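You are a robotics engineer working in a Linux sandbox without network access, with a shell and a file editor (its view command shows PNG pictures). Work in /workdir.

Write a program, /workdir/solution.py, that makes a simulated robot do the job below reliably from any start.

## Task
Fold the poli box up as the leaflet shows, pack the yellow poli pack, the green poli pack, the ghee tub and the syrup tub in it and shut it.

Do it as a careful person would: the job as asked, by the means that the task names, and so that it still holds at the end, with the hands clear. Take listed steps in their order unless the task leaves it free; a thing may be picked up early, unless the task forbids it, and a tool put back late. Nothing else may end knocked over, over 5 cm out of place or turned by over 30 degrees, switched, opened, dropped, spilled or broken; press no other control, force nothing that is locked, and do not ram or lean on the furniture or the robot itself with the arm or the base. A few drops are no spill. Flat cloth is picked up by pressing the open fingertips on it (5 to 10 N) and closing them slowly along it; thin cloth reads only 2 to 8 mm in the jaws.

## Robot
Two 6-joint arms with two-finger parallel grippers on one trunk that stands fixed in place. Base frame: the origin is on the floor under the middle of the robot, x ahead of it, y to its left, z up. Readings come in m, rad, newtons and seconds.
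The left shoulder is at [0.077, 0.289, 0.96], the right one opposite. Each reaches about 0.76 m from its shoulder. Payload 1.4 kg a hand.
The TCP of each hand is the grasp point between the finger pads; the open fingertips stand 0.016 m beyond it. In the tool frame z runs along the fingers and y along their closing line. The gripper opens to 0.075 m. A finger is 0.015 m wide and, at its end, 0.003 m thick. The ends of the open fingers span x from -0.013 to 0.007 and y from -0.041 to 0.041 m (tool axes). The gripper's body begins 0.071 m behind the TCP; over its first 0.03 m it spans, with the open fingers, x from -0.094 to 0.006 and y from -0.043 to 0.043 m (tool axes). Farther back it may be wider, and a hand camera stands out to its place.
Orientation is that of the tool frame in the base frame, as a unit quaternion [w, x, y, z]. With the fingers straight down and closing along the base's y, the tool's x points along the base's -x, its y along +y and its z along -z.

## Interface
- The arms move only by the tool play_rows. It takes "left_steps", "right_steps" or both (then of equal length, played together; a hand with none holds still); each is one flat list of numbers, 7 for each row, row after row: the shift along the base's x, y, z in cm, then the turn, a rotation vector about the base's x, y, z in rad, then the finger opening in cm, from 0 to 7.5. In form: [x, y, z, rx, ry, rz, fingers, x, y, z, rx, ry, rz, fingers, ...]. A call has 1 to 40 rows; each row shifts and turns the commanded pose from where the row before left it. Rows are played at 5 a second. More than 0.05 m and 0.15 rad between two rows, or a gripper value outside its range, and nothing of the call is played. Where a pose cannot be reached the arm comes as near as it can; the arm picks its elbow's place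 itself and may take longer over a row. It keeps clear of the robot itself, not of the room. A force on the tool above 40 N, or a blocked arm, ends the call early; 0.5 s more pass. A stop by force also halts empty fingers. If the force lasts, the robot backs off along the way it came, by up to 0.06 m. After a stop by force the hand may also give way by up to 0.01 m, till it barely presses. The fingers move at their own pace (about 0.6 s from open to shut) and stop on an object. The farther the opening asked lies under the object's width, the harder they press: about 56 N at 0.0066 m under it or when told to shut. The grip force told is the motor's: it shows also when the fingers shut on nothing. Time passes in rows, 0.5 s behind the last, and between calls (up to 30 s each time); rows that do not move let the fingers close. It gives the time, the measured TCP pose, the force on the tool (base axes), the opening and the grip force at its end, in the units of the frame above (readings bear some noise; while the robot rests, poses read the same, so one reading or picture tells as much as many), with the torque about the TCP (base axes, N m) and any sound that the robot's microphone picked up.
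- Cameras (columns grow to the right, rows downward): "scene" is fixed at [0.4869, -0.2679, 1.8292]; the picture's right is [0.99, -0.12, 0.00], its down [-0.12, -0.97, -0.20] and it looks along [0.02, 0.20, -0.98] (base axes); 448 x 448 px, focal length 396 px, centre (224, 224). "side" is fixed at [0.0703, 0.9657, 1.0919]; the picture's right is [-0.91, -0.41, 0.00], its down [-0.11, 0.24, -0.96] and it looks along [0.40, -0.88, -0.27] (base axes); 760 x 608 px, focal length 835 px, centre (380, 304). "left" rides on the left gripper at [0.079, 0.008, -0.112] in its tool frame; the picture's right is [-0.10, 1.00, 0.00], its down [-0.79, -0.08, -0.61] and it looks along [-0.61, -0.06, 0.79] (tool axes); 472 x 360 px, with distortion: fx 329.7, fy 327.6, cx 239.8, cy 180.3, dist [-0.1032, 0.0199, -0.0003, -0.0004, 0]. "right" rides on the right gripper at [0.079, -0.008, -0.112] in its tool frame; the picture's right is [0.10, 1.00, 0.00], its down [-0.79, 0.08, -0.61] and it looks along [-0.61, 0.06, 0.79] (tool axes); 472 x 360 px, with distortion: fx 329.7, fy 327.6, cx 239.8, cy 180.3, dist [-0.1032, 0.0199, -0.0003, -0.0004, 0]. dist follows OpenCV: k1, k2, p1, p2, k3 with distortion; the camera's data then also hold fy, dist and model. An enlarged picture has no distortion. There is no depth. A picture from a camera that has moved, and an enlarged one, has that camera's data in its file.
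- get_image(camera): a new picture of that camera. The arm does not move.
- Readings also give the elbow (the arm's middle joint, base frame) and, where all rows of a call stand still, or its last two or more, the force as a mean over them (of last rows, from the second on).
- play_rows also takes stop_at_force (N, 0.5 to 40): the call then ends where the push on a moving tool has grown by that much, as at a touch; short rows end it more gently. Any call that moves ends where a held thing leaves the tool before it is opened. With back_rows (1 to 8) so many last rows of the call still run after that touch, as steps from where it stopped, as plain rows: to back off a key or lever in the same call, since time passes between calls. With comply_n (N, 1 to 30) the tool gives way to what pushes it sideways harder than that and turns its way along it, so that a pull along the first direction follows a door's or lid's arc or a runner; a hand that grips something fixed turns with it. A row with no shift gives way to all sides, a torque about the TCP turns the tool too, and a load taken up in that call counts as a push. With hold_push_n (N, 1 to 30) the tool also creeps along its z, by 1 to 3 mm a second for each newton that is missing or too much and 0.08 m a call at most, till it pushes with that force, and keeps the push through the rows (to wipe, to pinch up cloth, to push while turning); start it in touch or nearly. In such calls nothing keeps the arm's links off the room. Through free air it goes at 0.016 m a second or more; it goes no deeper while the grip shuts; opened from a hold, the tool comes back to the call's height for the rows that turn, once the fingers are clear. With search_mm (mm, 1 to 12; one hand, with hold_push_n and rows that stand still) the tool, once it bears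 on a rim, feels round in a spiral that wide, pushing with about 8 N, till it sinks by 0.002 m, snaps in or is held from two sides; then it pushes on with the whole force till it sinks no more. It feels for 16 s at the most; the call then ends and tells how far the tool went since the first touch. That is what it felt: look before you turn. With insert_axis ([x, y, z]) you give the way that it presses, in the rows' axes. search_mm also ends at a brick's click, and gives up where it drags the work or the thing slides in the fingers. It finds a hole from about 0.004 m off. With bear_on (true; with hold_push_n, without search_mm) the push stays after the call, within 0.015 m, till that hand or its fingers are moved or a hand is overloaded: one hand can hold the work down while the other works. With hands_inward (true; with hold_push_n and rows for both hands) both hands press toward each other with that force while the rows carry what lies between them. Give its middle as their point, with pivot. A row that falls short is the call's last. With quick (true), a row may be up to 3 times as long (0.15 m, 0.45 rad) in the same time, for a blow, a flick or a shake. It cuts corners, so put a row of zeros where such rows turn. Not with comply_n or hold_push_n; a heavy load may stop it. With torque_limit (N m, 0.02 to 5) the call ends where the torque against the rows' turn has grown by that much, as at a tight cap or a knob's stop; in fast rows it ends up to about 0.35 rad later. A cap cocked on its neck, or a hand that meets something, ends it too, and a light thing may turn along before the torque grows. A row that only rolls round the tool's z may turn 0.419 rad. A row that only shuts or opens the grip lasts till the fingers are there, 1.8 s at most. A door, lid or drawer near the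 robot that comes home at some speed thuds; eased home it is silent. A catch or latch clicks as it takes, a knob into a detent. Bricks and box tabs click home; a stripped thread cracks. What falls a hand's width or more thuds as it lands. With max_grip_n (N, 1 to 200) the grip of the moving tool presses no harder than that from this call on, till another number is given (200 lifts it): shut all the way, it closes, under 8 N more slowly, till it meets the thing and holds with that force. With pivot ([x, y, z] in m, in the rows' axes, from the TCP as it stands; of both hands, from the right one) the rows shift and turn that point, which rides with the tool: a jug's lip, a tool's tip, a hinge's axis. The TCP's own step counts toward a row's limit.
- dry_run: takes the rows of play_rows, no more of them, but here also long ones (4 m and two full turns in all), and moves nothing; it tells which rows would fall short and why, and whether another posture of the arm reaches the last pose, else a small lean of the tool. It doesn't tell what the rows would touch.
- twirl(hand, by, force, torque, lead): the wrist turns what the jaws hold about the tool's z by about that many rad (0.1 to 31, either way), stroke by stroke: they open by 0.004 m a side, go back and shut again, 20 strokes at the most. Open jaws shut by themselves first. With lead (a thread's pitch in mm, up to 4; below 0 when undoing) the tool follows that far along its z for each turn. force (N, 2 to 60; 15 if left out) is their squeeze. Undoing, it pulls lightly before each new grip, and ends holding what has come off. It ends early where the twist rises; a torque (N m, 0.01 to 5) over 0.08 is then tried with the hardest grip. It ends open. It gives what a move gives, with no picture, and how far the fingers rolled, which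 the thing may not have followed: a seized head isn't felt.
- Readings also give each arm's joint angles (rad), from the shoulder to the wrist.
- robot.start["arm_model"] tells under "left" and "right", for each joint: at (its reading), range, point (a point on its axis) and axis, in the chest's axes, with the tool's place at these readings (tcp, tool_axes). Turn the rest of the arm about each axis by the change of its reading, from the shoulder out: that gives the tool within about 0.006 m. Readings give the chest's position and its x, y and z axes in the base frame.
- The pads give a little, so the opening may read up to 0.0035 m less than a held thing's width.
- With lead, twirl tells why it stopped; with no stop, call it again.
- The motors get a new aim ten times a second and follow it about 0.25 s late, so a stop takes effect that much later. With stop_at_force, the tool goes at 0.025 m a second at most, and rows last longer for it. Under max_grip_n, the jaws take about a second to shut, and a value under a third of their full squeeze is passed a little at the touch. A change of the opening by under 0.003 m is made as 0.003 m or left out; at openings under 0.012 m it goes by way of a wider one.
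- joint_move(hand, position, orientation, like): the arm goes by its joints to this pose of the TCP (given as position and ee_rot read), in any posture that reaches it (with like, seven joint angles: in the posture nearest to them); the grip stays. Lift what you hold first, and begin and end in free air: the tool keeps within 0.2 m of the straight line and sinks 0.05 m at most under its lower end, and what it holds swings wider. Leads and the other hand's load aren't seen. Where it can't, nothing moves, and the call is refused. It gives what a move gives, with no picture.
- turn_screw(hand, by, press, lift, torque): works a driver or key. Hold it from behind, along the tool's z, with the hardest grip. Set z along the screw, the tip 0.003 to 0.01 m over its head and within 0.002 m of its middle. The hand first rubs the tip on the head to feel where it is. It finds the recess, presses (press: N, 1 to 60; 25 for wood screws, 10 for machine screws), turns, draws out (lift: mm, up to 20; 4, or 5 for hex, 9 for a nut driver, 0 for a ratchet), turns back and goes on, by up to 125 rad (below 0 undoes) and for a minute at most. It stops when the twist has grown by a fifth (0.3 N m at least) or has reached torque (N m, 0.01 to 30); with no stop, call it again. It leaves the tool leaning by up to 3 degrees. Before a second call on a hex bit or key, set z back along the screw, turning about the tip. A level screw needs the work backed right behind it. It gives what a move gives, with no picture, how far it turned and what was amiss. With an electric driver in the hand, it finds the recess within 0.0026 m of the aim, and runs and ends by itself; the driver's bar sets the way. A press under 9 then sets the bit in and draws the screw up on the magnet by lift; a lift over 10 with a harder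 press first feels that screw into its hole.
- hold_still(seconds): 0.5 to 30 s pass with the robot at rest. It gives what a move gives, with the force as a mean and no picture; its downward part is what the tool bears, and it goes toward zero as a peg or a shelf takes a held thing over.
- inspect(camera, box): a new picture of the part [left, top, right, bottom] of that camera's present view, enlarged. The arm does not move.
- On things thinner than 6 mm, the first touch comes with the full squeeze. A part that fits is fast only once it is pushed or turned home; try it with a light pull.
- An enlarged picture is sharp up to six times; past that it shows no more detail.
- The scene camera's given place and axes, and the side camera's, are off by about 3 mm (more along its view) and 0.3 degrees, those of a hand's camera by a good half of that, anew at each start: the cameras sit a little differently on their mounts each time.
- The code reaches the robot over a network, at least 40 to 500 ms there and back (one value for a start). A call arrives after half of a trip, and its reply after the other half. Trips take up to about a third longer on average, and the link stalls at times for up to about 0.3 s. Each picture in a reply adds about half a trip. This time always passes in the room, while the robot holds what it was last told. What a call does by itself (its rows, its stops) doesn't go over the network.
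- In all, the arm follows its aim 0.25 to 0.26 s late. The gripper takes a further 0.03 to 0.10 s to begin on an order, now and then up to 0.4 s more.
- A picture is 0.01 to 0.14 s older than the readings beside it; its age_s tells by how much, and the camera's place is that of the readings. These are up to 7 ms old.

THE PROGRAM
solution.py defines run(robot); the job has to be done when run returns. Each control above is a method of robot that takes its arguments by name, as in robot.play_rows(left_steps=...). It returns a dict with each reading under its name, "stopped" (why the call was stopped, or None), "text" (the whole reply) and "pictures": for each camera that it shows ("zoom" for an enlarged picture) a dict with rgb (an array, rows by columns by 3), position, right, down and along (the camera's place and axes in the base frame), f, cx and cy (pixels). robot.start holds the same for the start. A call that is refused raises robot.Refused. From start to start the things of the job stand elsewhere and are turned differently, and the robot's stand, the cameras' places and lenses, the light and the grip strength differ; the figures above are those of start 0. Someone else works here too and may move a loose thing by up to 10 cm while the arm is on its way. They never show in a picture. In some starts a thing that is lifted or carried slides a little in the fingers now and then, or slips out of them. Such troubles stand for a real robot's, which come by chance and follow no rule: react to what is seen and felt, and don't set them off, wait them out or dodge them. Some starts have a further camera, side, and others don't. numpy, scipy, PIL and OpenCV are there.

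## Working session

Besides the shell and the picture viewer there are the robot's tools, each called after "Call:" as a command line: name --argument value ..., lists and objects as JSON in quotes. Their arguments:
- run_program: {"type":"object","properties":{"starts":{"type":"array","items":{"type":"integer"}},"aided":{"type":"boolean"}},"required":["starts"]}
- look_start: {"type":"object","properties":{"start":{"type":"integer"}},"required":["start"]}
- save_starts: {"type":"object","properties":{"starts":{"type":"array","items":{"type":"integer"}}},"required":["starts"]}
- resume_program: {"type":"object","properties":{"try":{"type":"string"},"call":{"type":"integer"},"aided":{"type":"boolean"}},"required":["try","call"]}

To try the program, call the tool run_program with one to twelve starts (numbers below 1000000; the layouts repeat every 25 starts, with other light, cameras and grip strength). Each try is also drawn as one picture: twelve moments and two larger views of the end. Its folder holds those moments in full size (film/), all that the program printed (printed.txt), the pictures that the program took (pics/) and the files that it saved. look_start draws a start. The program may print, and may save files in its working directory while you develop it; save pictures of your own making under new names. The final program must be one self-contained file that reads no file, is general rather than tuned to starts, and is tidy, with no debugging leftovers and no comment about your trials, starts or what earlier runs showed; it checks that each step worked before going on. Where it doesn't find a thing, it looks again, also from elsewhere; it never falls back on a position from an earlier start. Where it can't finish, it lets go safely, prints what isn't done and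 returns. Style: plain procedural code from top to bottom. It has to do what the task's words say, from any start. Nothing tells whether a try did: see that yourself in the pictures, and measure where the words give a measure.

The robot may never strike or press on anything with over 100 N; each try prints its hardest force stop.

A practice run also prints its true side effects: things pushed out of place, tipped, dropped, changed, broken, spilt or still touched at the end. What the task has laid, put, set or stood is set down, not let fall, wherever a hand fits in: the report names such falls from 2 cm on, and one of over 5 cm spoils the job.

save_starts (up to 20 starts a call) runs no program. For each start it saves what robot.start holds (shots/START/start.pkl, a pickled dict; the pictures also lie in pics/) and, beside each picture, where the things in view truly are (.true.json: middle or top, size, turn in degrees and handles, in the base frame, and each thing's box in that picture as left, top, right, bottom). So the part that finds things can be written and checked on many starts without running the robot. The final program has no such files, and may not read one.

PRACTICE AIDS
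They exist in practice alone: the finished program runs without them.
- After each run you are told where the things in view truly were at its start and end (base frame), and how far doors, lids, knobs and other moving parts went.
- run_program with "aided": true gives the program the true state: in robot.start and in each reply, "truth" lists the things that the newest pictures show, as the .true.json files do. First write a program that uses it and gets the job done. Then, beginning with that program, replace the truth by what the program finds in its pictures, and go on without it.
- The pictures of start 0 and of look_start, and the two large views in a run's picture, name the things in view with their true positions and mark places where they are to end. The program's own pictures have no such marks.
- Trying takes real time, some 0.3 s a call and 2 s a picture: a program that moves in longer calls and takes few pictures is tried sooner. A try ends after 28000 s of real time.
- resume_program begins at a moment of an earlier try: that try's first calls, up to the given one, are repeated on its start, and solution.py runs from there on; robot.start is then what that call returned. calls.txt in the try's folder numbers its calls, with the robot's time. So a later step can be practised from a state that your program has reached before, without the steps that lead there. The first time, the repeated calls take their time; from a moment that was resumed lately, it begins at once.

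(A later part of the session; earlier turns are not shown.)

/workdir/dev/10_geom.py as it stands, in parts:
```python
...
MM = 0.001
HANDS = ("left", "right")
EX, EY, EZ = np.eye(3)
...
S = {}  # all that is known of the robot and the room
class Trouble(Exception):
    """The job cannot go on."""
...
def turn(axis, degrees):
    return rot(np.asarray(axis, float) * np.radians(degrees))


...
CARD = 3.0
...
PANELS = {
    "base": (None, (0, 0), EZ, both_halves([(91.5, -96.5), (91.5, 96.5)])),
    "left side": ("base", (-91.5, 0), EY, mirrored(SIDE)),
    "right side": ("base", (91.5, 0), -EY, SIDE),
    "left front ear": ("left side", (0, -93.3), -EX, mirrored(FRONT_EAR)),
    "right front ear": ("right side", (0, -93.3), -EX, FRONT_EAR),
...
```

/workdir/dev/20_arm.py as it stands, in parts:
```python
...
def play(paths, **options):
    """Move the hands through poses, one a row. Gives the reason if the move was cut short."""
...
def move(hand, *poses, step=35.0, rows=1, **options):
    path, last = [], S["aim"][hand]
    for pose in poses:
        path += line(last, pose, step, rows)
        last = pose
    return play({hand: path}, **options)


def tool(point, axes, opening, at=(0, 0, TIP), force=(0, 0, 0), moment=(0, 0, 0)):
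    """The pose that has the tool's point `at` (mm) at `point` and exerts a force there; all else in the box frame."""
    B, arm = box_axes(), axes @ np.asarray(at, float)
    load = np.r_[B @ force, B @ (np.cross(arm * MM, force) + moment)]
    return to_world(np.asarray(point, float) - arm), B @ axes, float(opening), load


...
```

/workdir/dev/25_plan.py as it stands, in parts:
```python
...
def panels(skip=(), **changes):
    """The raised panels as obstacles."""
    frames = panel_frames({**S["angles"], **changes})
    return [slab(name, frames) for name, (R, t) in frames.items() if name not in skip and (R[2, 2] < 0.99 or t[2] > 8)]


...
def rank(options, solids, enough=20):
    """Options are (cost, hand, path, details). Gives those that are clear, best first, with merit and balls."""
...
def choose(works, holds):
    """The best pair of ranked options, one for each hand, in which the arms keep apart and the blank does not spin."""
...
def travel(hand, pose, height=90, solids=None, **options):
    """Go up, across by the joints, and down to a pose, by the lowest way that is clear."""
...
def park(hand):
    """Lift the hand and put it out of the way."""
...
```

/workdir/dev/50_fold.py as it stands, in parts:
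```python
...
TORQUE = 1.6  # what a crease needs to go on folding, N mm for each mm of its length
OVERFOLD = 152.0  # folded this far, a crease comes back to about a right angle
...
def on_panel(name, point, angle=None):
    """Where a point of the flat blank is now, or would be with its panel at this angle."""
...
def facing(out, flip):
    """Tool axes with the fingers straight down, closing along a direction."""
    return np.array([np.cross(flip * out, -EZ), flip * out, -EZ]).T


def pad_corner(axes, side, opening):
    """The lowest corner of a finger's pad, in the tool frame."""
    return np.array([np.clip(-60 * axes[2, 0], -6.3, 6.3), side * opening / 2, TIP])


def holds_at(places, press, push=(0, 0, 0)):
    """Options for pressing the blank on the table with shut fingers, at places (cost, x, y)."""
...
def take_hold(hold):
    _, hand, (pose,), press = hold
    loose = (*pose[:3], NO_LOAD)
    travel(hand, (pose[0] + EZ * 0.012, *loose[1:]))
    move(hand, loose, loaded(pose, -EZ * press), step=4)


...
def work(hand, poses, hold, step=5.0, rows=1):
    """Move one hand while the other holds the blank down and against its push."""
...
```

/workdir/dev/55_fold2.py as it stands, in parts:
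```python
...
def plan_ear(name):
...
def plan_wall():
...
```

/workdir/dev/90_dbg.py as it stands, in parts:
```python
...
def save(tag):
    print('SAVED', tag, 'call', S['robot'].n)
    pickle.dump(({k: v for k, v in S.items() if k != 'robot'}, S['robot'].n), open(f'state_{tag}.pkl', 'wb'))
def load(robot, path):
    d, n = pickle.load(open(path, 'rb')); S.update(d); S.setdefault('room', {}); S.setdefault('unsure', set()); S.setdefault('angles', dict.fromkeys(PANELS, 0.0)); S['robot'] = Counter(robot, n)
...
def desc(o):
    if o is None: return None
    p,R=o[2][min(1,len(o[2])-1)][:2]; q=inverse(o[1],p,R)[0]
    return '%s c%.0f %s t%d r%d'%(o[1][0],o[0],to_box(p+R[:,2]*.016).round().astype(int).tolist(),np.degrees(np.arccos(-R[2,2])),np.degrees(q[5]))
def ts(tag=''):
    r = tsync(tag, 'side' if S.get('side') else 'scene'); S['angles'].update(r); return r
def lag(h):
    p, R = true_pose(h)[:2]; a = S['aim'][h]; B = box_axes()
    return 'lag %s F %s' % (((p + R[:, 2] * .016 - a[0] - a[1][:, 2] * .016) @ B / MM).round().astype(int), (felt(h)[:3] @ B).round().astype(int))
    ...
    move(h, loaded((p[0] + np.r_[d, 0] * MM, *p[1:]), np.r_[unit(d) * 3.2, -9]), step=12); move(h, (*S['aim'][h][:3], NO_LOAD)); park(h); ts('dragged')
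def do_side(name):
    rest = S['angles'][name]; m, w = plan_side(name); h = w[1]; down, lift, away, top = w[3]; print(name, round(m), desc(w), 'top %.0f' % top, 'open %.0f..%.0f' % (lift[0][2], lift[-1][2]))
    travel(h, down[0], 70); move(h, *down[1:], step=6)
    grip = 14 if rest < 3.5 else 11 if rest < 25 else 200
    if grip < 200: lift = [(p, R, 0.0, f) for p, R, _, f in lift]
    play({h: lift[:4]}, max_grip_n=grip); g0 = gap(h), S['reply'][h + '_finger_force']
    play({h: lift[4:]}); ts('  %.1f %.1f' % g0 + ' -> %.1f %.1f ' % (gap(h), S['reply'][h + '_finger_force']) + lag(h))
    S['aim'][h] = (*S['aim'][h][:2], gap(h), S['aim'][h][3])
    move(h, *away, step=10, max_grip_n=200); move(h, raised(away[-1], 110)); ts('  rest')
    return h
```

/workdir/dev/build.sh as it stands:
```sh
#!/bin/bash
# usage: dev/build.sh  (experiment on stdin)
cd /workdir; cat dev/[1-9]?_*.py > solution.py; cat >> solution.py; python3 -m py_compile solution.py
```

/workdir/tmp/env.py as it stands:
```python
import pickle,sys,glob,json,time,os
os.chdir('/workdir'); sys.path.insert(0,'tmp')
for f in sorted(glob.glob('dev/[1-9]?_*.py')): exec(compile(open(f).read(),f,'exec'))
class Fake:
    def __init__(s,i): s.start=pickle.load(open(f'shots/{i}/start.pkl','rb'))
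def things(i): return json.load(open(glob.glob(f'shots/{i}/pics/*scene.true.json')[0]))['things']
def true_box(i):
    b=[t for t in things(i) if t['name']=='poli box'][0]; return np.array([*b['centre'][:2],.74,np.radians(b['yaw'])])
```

Call:
resume_program --try "020_start0" --call 30 --aided true

```text
start 0: the program ran to its end; ended at 311 s after 87 calls; force stops 1, the hardest at 40 N; side effects: none; picture: runs/047_start0/film.png
truly, at the start (base frame, m): poli box middle [0.373, 0.09, 0.741], turned 49.0 degrees; poli pack middle [0.678, -0.099, 0.757], turned -55.0 degrees; poli box inside top [0.372, 0.091, 0.743], turned 49.0 degrees; poli pack middle [0.612, -0.145, 0.757], turned -55.0 degrees; ghee tub middle [0.516, -0.156, 0.759], turned -55.0 degrees; syrup tub middle [0.568, -0.23, 0.759], turned -55.0 degrees; poli box back wall middle [0.282, 0.17, 0.741], turned to -0.0 degrees (shut 90.0, open 0.0); poli box left side middle [0.297, 0.003, 0.741], turned to 0.0 degrees (shut 90.0, open 0.0); poli box left back ear middle [0.207, 0.082, 0.741], turned to 0.0 degrees (shut 90.0, open 0.0); poli box right side middle [0.449, 0.178, 0.741], turned to 0.0 degrees (shut 90.0, open 0.0); poli box right back ear middle [0.358, 0.256, 0.741], turned to 0.0 degrees (shut 90.0, open 0.0); poli box front wall middle [0.464, 0.011, 0.741], turned to -0.0 degrees (shut 90.0, open 0.0); poli box left front ear middle [0.39, -0.077, 0.741], turned to -0.0 degrees (shut 90.0, open 0.0); poli box lid middle [0.195, 0.245, 0.741], turned to 0.0 degrees (shut 90.0, open 0.0); poli box wall top middle [0.485, -0.007, 0.741], turned to -0.0 degrees (shut 90.0, open 0.0); poli box left lid wing middle [0.123, 0.168, 0.741], turned to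 0.0 degrees (shut 90.0, open 0.0)
truly, at the end (base frame, m): poli box middle [0.306, 0.044, 0.742], turned 41.0 degrees; poli pack middle [0.678, -0.099, 0.757], turned -55.0 degrees; poli box inside top [0.305, 0.045, 0.743], turned 41.0 degrees; poli pack middle [0.612, -0.145, 0.757], turned -55.0 degrees; ghee tub middle [0.516, -0.156, 0.759], turned -55.0 degrees; syrup tub middle [0.568, -0.23, 0.759], turned -55.0 degrees; poli box left front ear middle [0.298, -0.124, 0.744], turned to 0.3 degrees (shut 90.0, open 0.0); poli box left side middle [0.219, -0.031, 0.744], turned to 5.2 degrees (shut 90.0, open 0.0); poli box front wall middle [0.385, -0.048, 0.741], turned to 0.0 degrees (shut 90.0, open 0.0); poli box wall top middle [0.403, -0.068, 0.742], turned to 0.2 degrees (shut 90.0, open 0.0); poli box inner wall middle [0.42, -0.089, 0.742], turned to 0.0 degrees (shut 90.0, open 0.0); poli box left back ear middle [0.14, 0.06, 0.744], turned to 0.1 degrees (shut 90.0, open 0.0); poli box right front ear middle [0.469, 0.023, 0.757], turned to -0.0 degrees (shut 90.0, open 0.0); poli box right side middle [0.39, 0.116, 0.757], turned to 39.8 degrees (shut 90.0, open 0.0); poli box back wall middle [0.227, 0.136, 0.742], turned to -0.2 degrees (shut 90.0, open 0.0); poli box right back ear middle [0.311, 0.207, 0.757], turned to 0.1 degrees (shut 90.0, open 0.0)
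truly, parts that move: poli box back wall turns from 90 (shut) to 0 (open) degrees: -0 at the start, -0.3 to 0.1 on the way, -0.2 at the end; poli box left side turns from 90 (shut) to 0 (open) degrees: 0 at the start, 0 to 21.4 on the way, 5.2 at the end; poli box left back ear turns from 90 (shut) to 0 (open) degrees: 0 at the start, 0 to 0.1 on the way, 0.1 at the end; poli box right side turns from 90 (shut) to 0 (open) degrees: 0 at the start, 0 to 76.8 on the way, 39.8 at the end; poli box right back ear turns from 90 (shut) to 0 (open) degrees: 0 at the start, 0 to 0.1 on the way, 0.1 at the end; poli box front wall turns from 90 (shut) to 0 (open) degrees: -0 at the start, -0 to 0.9 on the way, 0 at the end; poli box left front ear turns from 90 (shut) to 0 (open) degrees: -0 at the start, -0 to 0.3 on the way, 0.3 at the end; poli box lid turns from 90 (shut) to 0 (open) degrees: 0 at the start, 0 to 0 on the way, -0 at the end
#99 LS=5 RS=40 
left side -26 l c40 [-109, -44, 4] t15 r10 top 59 open 68..59
tight travel left -52.1146417612817
short: ['stopped in row 14 (left hand): the arm was blocked (hand on the other arm); the commanded pose is now the measured one']
short: ['stopped in row 25 (left hand): the arm was blocked (hand on the other arm); the commanded pose is now the measured one']
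short: ['left hand out of reach, approached as far as the arm can: row 4 (row 4: joint 4 at its end (1 is at the shoulder); short by 0.022 m and 0.07 rad)', 'stopped in row 4 (right hand): the arm was blocked; the commanded pose is now the measured one']
short: ['stopped in row 5 (right hand): the arm was blocked; the commanded pose is now the measured one']
  47.6 0.1 -> 20.7 0.0 lag [0 0 0] F [0 0 0] #104 LS=5 RS=40 
short: ['left hand out of reach, approached as far as the arm can: row 16 (row 16: the arm would meet the other arm; short by 0.003 m and 0.0 rad)']
short: ['left hand out of reach, approached as far as the arm can: row 1 (row 1: the arm would meet the other arm; short by 0.036 m and 0.087 rad)']
  rest #107 LS=5 RS=40 ('moved', [1.0, 3.0, 1.0], 'tilt', 0)
left side -25 l c40 [-109, -44, 4] t15 r10 top 59 open 68..59
tight travel left -50.0120530001985
short: ['left hand out of reach, approached as far as the arm can: row 1 (row 1: the arm would meet the other arm; short by 0.033 m and 0.052 rad)']
short: ['left hand out of reach, approached as far as the arm can: row 1 (row 1: the arm would meet the other arm; short by 0.008 m and 0.052 rad)']
short: ['left hand out of reach, approached as far as the arm can: row 1 (row 1: the arm would meet the other arm; short by 0.049 m and 0.14 rad)']
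short: ['left hand out of reach, approached as far as the arm can: row 1 (row 1: the arm would meet the other arm; short by 0.049 m and 0.14 rad)']
  24.1 0.8 -> 1.7 0.2 lag [0 0 0] F [ 0 -3  0] #112 LS=5 RS=40 ('moved', [-15.0, -9.0, -3.0], 'tilt', 0)
short: ['stopped in row 13 (left hand): the arm was blocked (hand on something outside); the commanded pose is now the measured one']
short: ['left hand out of reach, approached as far as the arm can: row 4 (row 4: the arm would meet the other arm; short by 0.012 m and 0.105 rad)']
  rest #115 LS=5 RS=40 ('moved', [0.0, 3.0, 1.0], 'tilt', 0)
tight travel left -20.629020691354278
short: ['left hand out of reach, approached as far as the arm can: row 2 (row 2: the arm would meet the other arm; short by 0.03 m and 0.087 rad)']
SAVED l call 117
```

```bash
cd /workdir; head -32 runs/047_start0/printed.txt | cut -c1-220
```

```text
 #33  
right side -22 l c42 [115, 0, 1] t2 r-22 top 25 open 55..54
  55.8 10.0 -> 54.4 10.5 lag [ 0 -3  0] F [ -6   5 -20] #38 RS=24 
  rest #41 RS=9 
right side -6 l c26 [108, 0, 2] t1 r-21 top 75 open 68..54
  67.7 7.0 -> 41.5 19.4 lag [ 5 -4 -1] F [ -5   3 -16] #46 RS=52 ('moved', [-9.0, -8.0, -1.0], 'tilt', 0)
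  rest #49 RS=24 
right side 2 l c18 [104, 0, 2] t1 r-20 top 99 open 68..44
  62.6 9.0 -> 39.4 9.4 lag [ 8 -2  0] F [ -6   3 -16] #54 RS=74 FW=1 ('moved', [-9.0, -9.0, -1.0], 'tilt', 0)
  rest #57 RS=37 FW=1 ('moved', [-3.0, -1.0, -1.0], 'tilt', 0)
right side 5 l c15 [101, 0, 6] t3 r-17 top 108 open 68..39
  68.0 0.0 -> 38.8 9.0 lag [ 8 -3  2] F [ -4   6 -16] #62 RS=77 ('moved', [-13.0, -11.0, -1.0], 'tilt', 0)
  rest #65 RS=40 ('moved', [-2.0, -1.0, 0.0], 'tilt', 0)
right side 6 l c14 [101, 0, 7] t5 r-14 top 110 open 68..39
short: [' row 11 (left hand): the force on the tool passed its limit at 40 N (the readings are from after the stop); the commanded pose is now the measured one']
  67.7 0.1 -> 55.8 0.2 lag [0 0 0] F [ 0 -2  0] #70 RS=40 ('moved', [-8.0, -6.0, -1.0], 'tilt', 0)
  rest #73 RS=40 ('moved', [-9.0, -8.0, -2.0], 'tilt', 0)
SAVED r call 75
left side -45 r c59 [-115, -45, 5] t30 r71 top 25 open 55..54
  51.3 15.6 -> 50.3 10.1 lag [-2  2  2] F [  7   0 -20] #80 LS=21 RS=40 
  rest #83 LS=5 RS=40 
left side -26 l c40 [-109, -44, 4] t15 r10 top 59 open 68..59
tight travel left -52.1146417612817
short: ['left hand out of reach, approached as far as the arm can: row 23 (row 23: the arm would meet the other arm; short by 0.018 m and 0.035 rad)']
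short: ['left hand out of reach, approached as far as the arm can: row 1 (row 1: the arm would meet the other arm; short by 0.005 m and 0.017 rad)']
short: ['left hand out of reach, approached as far as the arm can: row 1 (row 1: the arm would meet the other arm; short by 0.049 m and 0.14 rad)']
short: ['left hand out of reach, approached as far as the arm can: row 1 (row 1: the arm would meet the other arm; short by 0.034 m and 0.105 rad)']
  52.4 0.1 -> 19.0 0.0 lag [0 0 0] F [ 0  4 -2] #88 LS=5 RS=40 
short: ['left hand out of reach, approached as far as the arm can: row 2 (row 2: the arm would meet the other arm; short by 0.009 m and 0.035 rad)', 'stopped in row 2 (left hand): the arm was blocked (arm near the other 
short: ['left hand out of reach, approached as far as the arm can: row 1 (row 1: the arm would meet the other arm; short by 0.026 m and 0.087 rad)']
  rest #91 LS=5 RS=40 
left side -26 l c40 [-109, -44, 4] t15 r10 top 59 open 68..59
```

```bash
cd /workdir
cat > dev/52_pry.py <<'E'


def pry_poses(name, y, upright):
    """One fingertip bears on the base by the crease, while the other is squeezed against the side's edge and takes it up."""
    _, point, axis, _ = PANELS[name]
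    out = np.cross(EZ, axis)
    side = np.sign(upright[:, 1] @ out)

    def pose(angle, off=0.0, up=0.0, load=1.0, spread=0.0):
        tip = on_panel(name, [139.6 * out[0], y, 0], angle) + out * off
        span = tip - [point[0] - 7 * out[0], y, CARD + angle / 28]
        axes, opening = turn(axis, np.degrees(np.arctan2(span[2], span @ out))) @ upright, np.linalg.norm(span)
        outer = turn(axis, angle) @ (EZ * min(angle / 13, 1) * TORQUE * 186 / 48 - out * 12) * (off == 0) - EZ * spread
        net = -(EZ * 20 + out * 4.5 * (off == 0)) * load
        return tool(tip - span + EZ * up, axes, opening, pad_corner(axes, -side, opening), net, np.cross(span * MM, outer))

    down = [pose(0, 6, up=12, load=0), pose(0, 6, load=0), pose(0, 6, spread=5)]
    lift = [pose(0, spread=5)] * 4 + [pose(0, spread=1)] + [pose(a) for a in np.linspace(3, 27, 9)]
    return down, lift, [pose(27, 6, load=0.8), pose(20, 10, up=6, load=0)]


def plan_pry(name):
    works = []
    for y in (-55, 0, 55):
        for flip in (-1, 1):
            for lean in (-30, -15, 0, 15, 30):
                down, lift, away = strokes = pry_poses(name, y, turn(EX, lean) @ facing(EX, flip))
                works += [(abs(lean) / 2 + abs(y) / 30, hand, [down[0], lift[0], lift[-1], away[-1]], strokes) for hand in HANDS]
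    ranked = rank(works, panels((name, name.replace("side", "front ear"), name.replace("side", "back ear"))))
    return (*ranked[0][:2], None) if ranked else (-np.inf, None, None)


def side_stroke(name, y, upright):
    """A pad goes under the edge of a side that stands a little off the table, takes it right over and lets it back."""
    _, point, axis, _ = PANELS[name]
    out, rest = np.cross(EZ, axis), S["angles"][name]
    side = np.sign(upright[:, 1] @ out)

    def pose(angle, under, share=0.0, push=0.0, off=0.0, down=0.0):
        wedge, opening = np.interp(angle, (75, 160), (15, 5)), np.interp(angle, (75, 130), (75, 40))
        axes, M = turn(axis, -wedge) @ upright, turn(axis, angle)
        past = angle > 90 - wedge
        tip = on_panel(name, [139.6 * out[0], y, 0], angle) - under * (turn(axis, max(angle, 90 - wedge)) @ out) + off * out
        force = M @ (EZ * share * TORQUE * 186 / (48 - under * past) - out * push) - EZ * down
        return tool(tip, axes, opening, pad_corner(axes, side, opening), force)

    gap = min(49.5 * np.sin(np.radians(rest)), 13.0)
    stroke = [pose(rest, -12, off=11 + 0 * gap), pose(rest, gap, off=10, down=3 * (gap < 13)),
              pose(rest, gap, 0, 2, down=2 * (gap < 13)), pose(rest + 3, gap, 0.2, 4)]
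    stroke += [pose(a, np.interp(a, (50, 75), (gap, 13)), min(1.0, (a - rest) / (rest / 0.62 + 13 - rest)), np.interp(a, (25, 55), (4, 0)))
               for a in np.linspace(rest + 13, OVERFOLD, 12)]
    return stroke + [pose(a, 13, (a - 86) / 64) for a in (130, 110, 92)] + [pose(80, 4, off=9)]


def plan_side(name):
    sign = np.sign(PANELS[name][1][0])
    works = []
    for y in (-70, -35, 0, 35, 70):
        for flip in (-1, 1):
            for lean in (-30, -15, 0, 15, 30):
                stroke = side_stroke(name, y, turn(EX, lean) @ facing(EX, flip))
                works += [(abs(lean) / 3 + abs(y) / 30, hand, [stroke[k] for k in (1, 4, 7, 10, 13, 15)], stroke) for hand in HANDS]
    moving = [name, name.replace("side", "front ear"), name.replace("side", "back ear")]
    places = [(max(0, -sign * x - 20) / 5 + abs(y) / 40, x, y) for x in sign * np.array([-55, -35, -15]) for y in (-85, -55, -20, 20, 55, 85)]
    solids = panels() + panels(**{name: 120}) + panels(**{name: OVERFOLD})
    return choose(rank(works, panels(moving)), rank(holds_at(places, 15, (sign * 5, 0, 0)), solids))
E
sed -i 's/off=11 + 0 \* gap/off=11/' dev/52_pry.py
python3 - <<'E'
s=open('/workdir/dev/90_dbg.py').read()
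s=s[:s.index('def do_side')]+'''def do_pry(name):
    m, w, _ = plan_pry(name); h = w[1]; down, lift, away = w[3]; print('pry', name, round(m), desc(w))
    travel(h, down[0], 70); move(h, *down[1:], step=6)
    play({h: [(p, R, 0.0, f) for p, R, _, f in lift]}, max_grip_n=14); print('  gap %.1f grip %.1f' % (gap(h), S['reply'][h + '_finger_force']))
    S['aim'][h] = (*S['aim'][h][:2], gap(h), S['aim'][h][3])
    move(h, *away, step=10, max_grip_n=200); park(h); ts('  rest')
def do_side(name):
    m, w, hold = plan_side(name); print(name, round(m), desc(w), desc(hold)); h = w[1]; stroke = w[3]
    take_hold(hold); travel(h, stroke[0], 60)
    for part in (stroke[:7], stroke[7:11], stroke[11:16]):
        bad = work(h, part, hold); ts('  ' + lag(h))
        if bad: raise Trouble(bad)
    work(h, stroke[16:], hold, 8)
    park(h); park(hold[1]); ts('rest')
'''
open('/workdir/dev/90_dbg.py','w').write(s)
E
cat > /tmp/e.py <<'E'
def run(robot):
    load(robot,'/workdir/runs/020_start0/state_cal.pkl')
    for h in HANDS: park(h)
    ts()
    for n in ('right side','left side'): do_pry(n)
    save('pry')
    for n in ('right side','left side'): do_side(n); save(n[0])
E
dev/build.sh < /tmp/e.py; cat > tmp/t2.py <<'E'
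exec(open('/workdir/tmp/env.py').read())
load(None,'/workdir/runs/020_start0/state_cal.pkl')
for n in ('right side','left side'): m,w,_=plan_pry(n); print(m,desc(w)); S['angles'][n]=10
for n in ('right side','left side'): t=time.time(); m,w,h=plan_side(n); print(m,desc(w),desc(h),time.time()-t); S['angles'][n]=86
for n in ('right front ear','left front ear','right back ear','left back ear'): m,w,h=plan_ear(n); print(m,desc(w),desc(h)); S['angles'][n]=88
m,w,h=plan_wall(); print(m,desc(w),desc(h))
E
python3 tmp/t2.py 2>&1 | tail -40 | cut -c1-200
```

```text
20.0 l c0 [112, 0, 1] t3 r-22
18.166666666666668 l c2 [-112, -55, 1] t3 r8
58.47516985040987 l c0 [98, 0, 20] t14 r-25 r c9 [-35, -20, 7] t35 r-90 0.46012187004089355
38.512027759072126 r c2 [-98, -70, 20] t14 r76 l c5 [15, -20, 7] t35 r33 0.6587827205657959
57.40603674186316 l c7 [118, -138, 34] t21 r-17 r c4 [0, 0, 6] t21 r-78
67.48275598942298 r c0 [-118, -132, 32] t0 r68 l c2 [50, 55, 5] t0 r-82
63.061663793144625 l c4 [118, 146, 32] t0 r-31 r c1 [-60, -180, 5] t0 r0
-inf None None
58.29166666666667 r c7 [6, -161, 4] t22 r-14 l c4 [0, 35, 6] t21 r-90
```

Call:
resume_program --try "020_start0" --call 30 --aided true

```text
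start 0: the program ran to its end; ended at 251 s after 42 calls; force stops 0; side effects: none; picture: runs/048_start0/film.png
truly, at the start (base frame, m): poli box middle [0.373, 0.09, 0.741], turned 49.0 degrees; poli pack middle [0.678, -0.099, 0.757], turned -55.0 degrees; poli box inside top [0.372, 0.091, 0.743], turned 49.0 degrees; poli pack middle [0.612, -0.145, 0.757], turned -55.0 degrees; ghee tub middle [0.516, -0.156, 0.759], turned -55.0 degrees; syrup tub middle [0.568, -0.23, 0.759], turned -55.0 degrees; poli box back wall middle [0.282, 0.17, 0.741], turned to -0.0 degrees (shut 90.0, open 0.0); poli box left side middle [0.297, 0.003, 0.741], turned to 0.0 degrees (shut 90.0, open 0.0); poli box left back ear middle [0.207, 0.082, 0.741], turned to 0.0 degrees (shut 90.0, open 0.0); poli box right side middle [0.449, 0.178, 0.741], turned to 0.0 degrees (shut 90.0, open 0.0); poli box right back ear middle [0.358, 0.256, 0.741], turned to 0.0 degrees (shut 90.0, open 0.0); poli box front wall middle [0.464, 0.011, 0.741], turned to -0.0 degrees (shut 90.0, open 0.0); poli box left front ear middle [0.39, -0.077, 0.741], turned to -0.0 degrees (shut 90.0, open 0.0); poli box lid middle [0.195, 0.245, 0.741], turned to 0.0 degrees (shut 90.0, open 0.0); poli box wall top middle [0.485, -0.007, 0.741], turned to -0.0 degrees (shut 90.0, open 0.0); poli box left lid wing middle [0.123, 0.168, 0.741], turned to 0.0 degrees (shut 90.0, open 0.0)
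truly, at the end (base frame, m): poli box middle [0.352, 0.077, 0.741], turned 47.0 degrees; poli pack middle [0.678, -0.099, 0.757], turned -55.0 degrees; poli box inside top [0.351, 0.078, 0.743], turned 47.0 degrees; poli pack middle [0.612, -0.145, 0.757], turned -55.0 degrees; ghee tub middle [0.516, -0.156, 0.759], turned -55.0 degrees; syrup tub middle [0.568, -0.23, 0.759], turned -55.0 degrees; poli box right lid wing middle [0.251, 0.318, 0.742], turned to 0.0 degrees (shut 90.0, open 0.0); poli box right back ear middle [0.333, 0.231, 0.765], turned to -7.2 degrees (shut 90.0, open 0.0); poli box lid middle [0.18, 0.239, 0.742], turned to -0.0 degrees (shut 90.0, open 0.0); box leaflet middle [0.642, 0.335, 0.873], turned -29.0 degrees; poli box right side middle [0.418, 0.146, 0.765], turned to 80.4 degrees (shut 90.0, open 0.0); poli box back wall middle [0.264, 0.16, 0.742], turned to 0.0 degrees (shut 90.0, open 0.0); poli box lid flap middle [0.1, 0.316, 0.742], turned to 0.0 degrees (shut 90.0, open 0.0); red napkin middle [0.187, 0.652, 0.755], its own corners [[0.184, 0.608, 0.741], [0.102, 0.61, 0.747], [0.122, 0.673, 0.743], [0.32, 0.649, 0.741]], 33% lying open; poli box left front ear middle [0.368, -0.084, 0.761], turned to 0.1 degrees (shut 90.0, open 0.0); poli box left lid wing middle [0.105, 0.165, 0.742], turned to 0.0 degrees (shut 90.0, open 0.0)
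truly, parts that move: poli box back wall turns from 90 (shut) to 0 (open) degrees: -0 at the start, -0 to 0.1 on the way, 0 at the end; poli box left side turns from 90 (shut) to 0 (open) degrees: 0 at the start, 0 to 53.7 on the way, 53.6 at the end; poli box left back ear turns from 90 (shut) to 0 (open) degrees: 0 at the start, 0 to 0 on the way, 0 at the end; poli box right side turns from 90 (shut) to 0 (open) degrees: 0 at the start, 0 to 143.9 on the way, 80.4 at the end; poli box right back ear turns from 90 (shut) to 0 (open) degrees: 0 at the start, -21.1 to 0.1 on the way, -7.2 at the end; poli box front wall turns from 90 (shut) to 0 (open) degrees: -0 at the start, -0 to 0.1 on the way, 0.1 at the end; poli box left front ear turns from 90 (shut) to 0 (open) degrees: -0 at the start, -0 to 0.1 on the way, 0.1 at the end; poli box lid turns from 90 (shut) to 0 (open) degrees: 0 at the start, -0.1 to 0 on the way, -0 at the end
 #33  
pry right side 20 l c0 [112, 0, 1] t3 r-22
  gap 54.1 grip 9.6
  rest #39 RS=7 
pry left side 18 l c2 [-112, -55, 1] t3 r8
  gap 51.3 grip 10.3
  rest #45 RS=7 
SAVED pry call 45
right side 58 l c0 [99, 0, 20] t14 r-25 r c9 [-35, -20, 7] t35 r-90
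  lag [ 0 -4  1] F [-9  7  3] #50 RS=42 LS=6 
  lag [-24  -3   3] F [-6  5 -1] #52 RS=126 LS=6 
  lag [-7 -3 11] F [ -5   8 -12] #54 RS=144 LS=6 RFE=-21 RBE=-21 
rest #59 RBE=-7 RS=80 ('moved', [-13.0, -18.0, -3.0], 'tilt', 0)
SAVED r call 59
left side 35 r c7 [-100, -64, 22] t21 r71 l c6 [35, -20, 6] t21 r40
  lag [-6 -2 -2] F [7 1 3] #64 RS=80 LS=36 RFE=-7 RBE=-7 
  lag [ 66 -14  34] F [3 0 0] #66 RS=80 RFE=-7 LS=54 RBE=-7 
  lag [ 20 -13 -13] F [ 7 -2 -1] #68 RS=80 LS=54 RFE=-7 RBE=-7 
rest #72 RBE=-7 RS=80 ('moved', [-8.0, 5.0, 1.0], 'tilt', 0)
SAVED l call 72
```

```bash
cd /workdir; wc -l dev/*; cat dev/build.sh
```

```text
  136 dev/10_geom.py
  199 dev/20_arm.py
  151 dev/25_plan.py
  136 dev/30_see.py
  127 dev/40_cal.py
   67 dev/50_fold.py
   66 dev/52_pry.py
   90 dev/55_fold2.py
  103 dev/90_dbg.py
   41 dev/base0.py
    3 dev/build.sh
   20 dev/kin.py
    2 dev/outline.py
 1141 total
#!/bin/bash
# usage: dev/build.sh  (experiment on stdin)
cd /workdir; cat dev/[1-9]?_*.py > solution.py; cat >> solution.py; python3 -m py_compile solution.py
```

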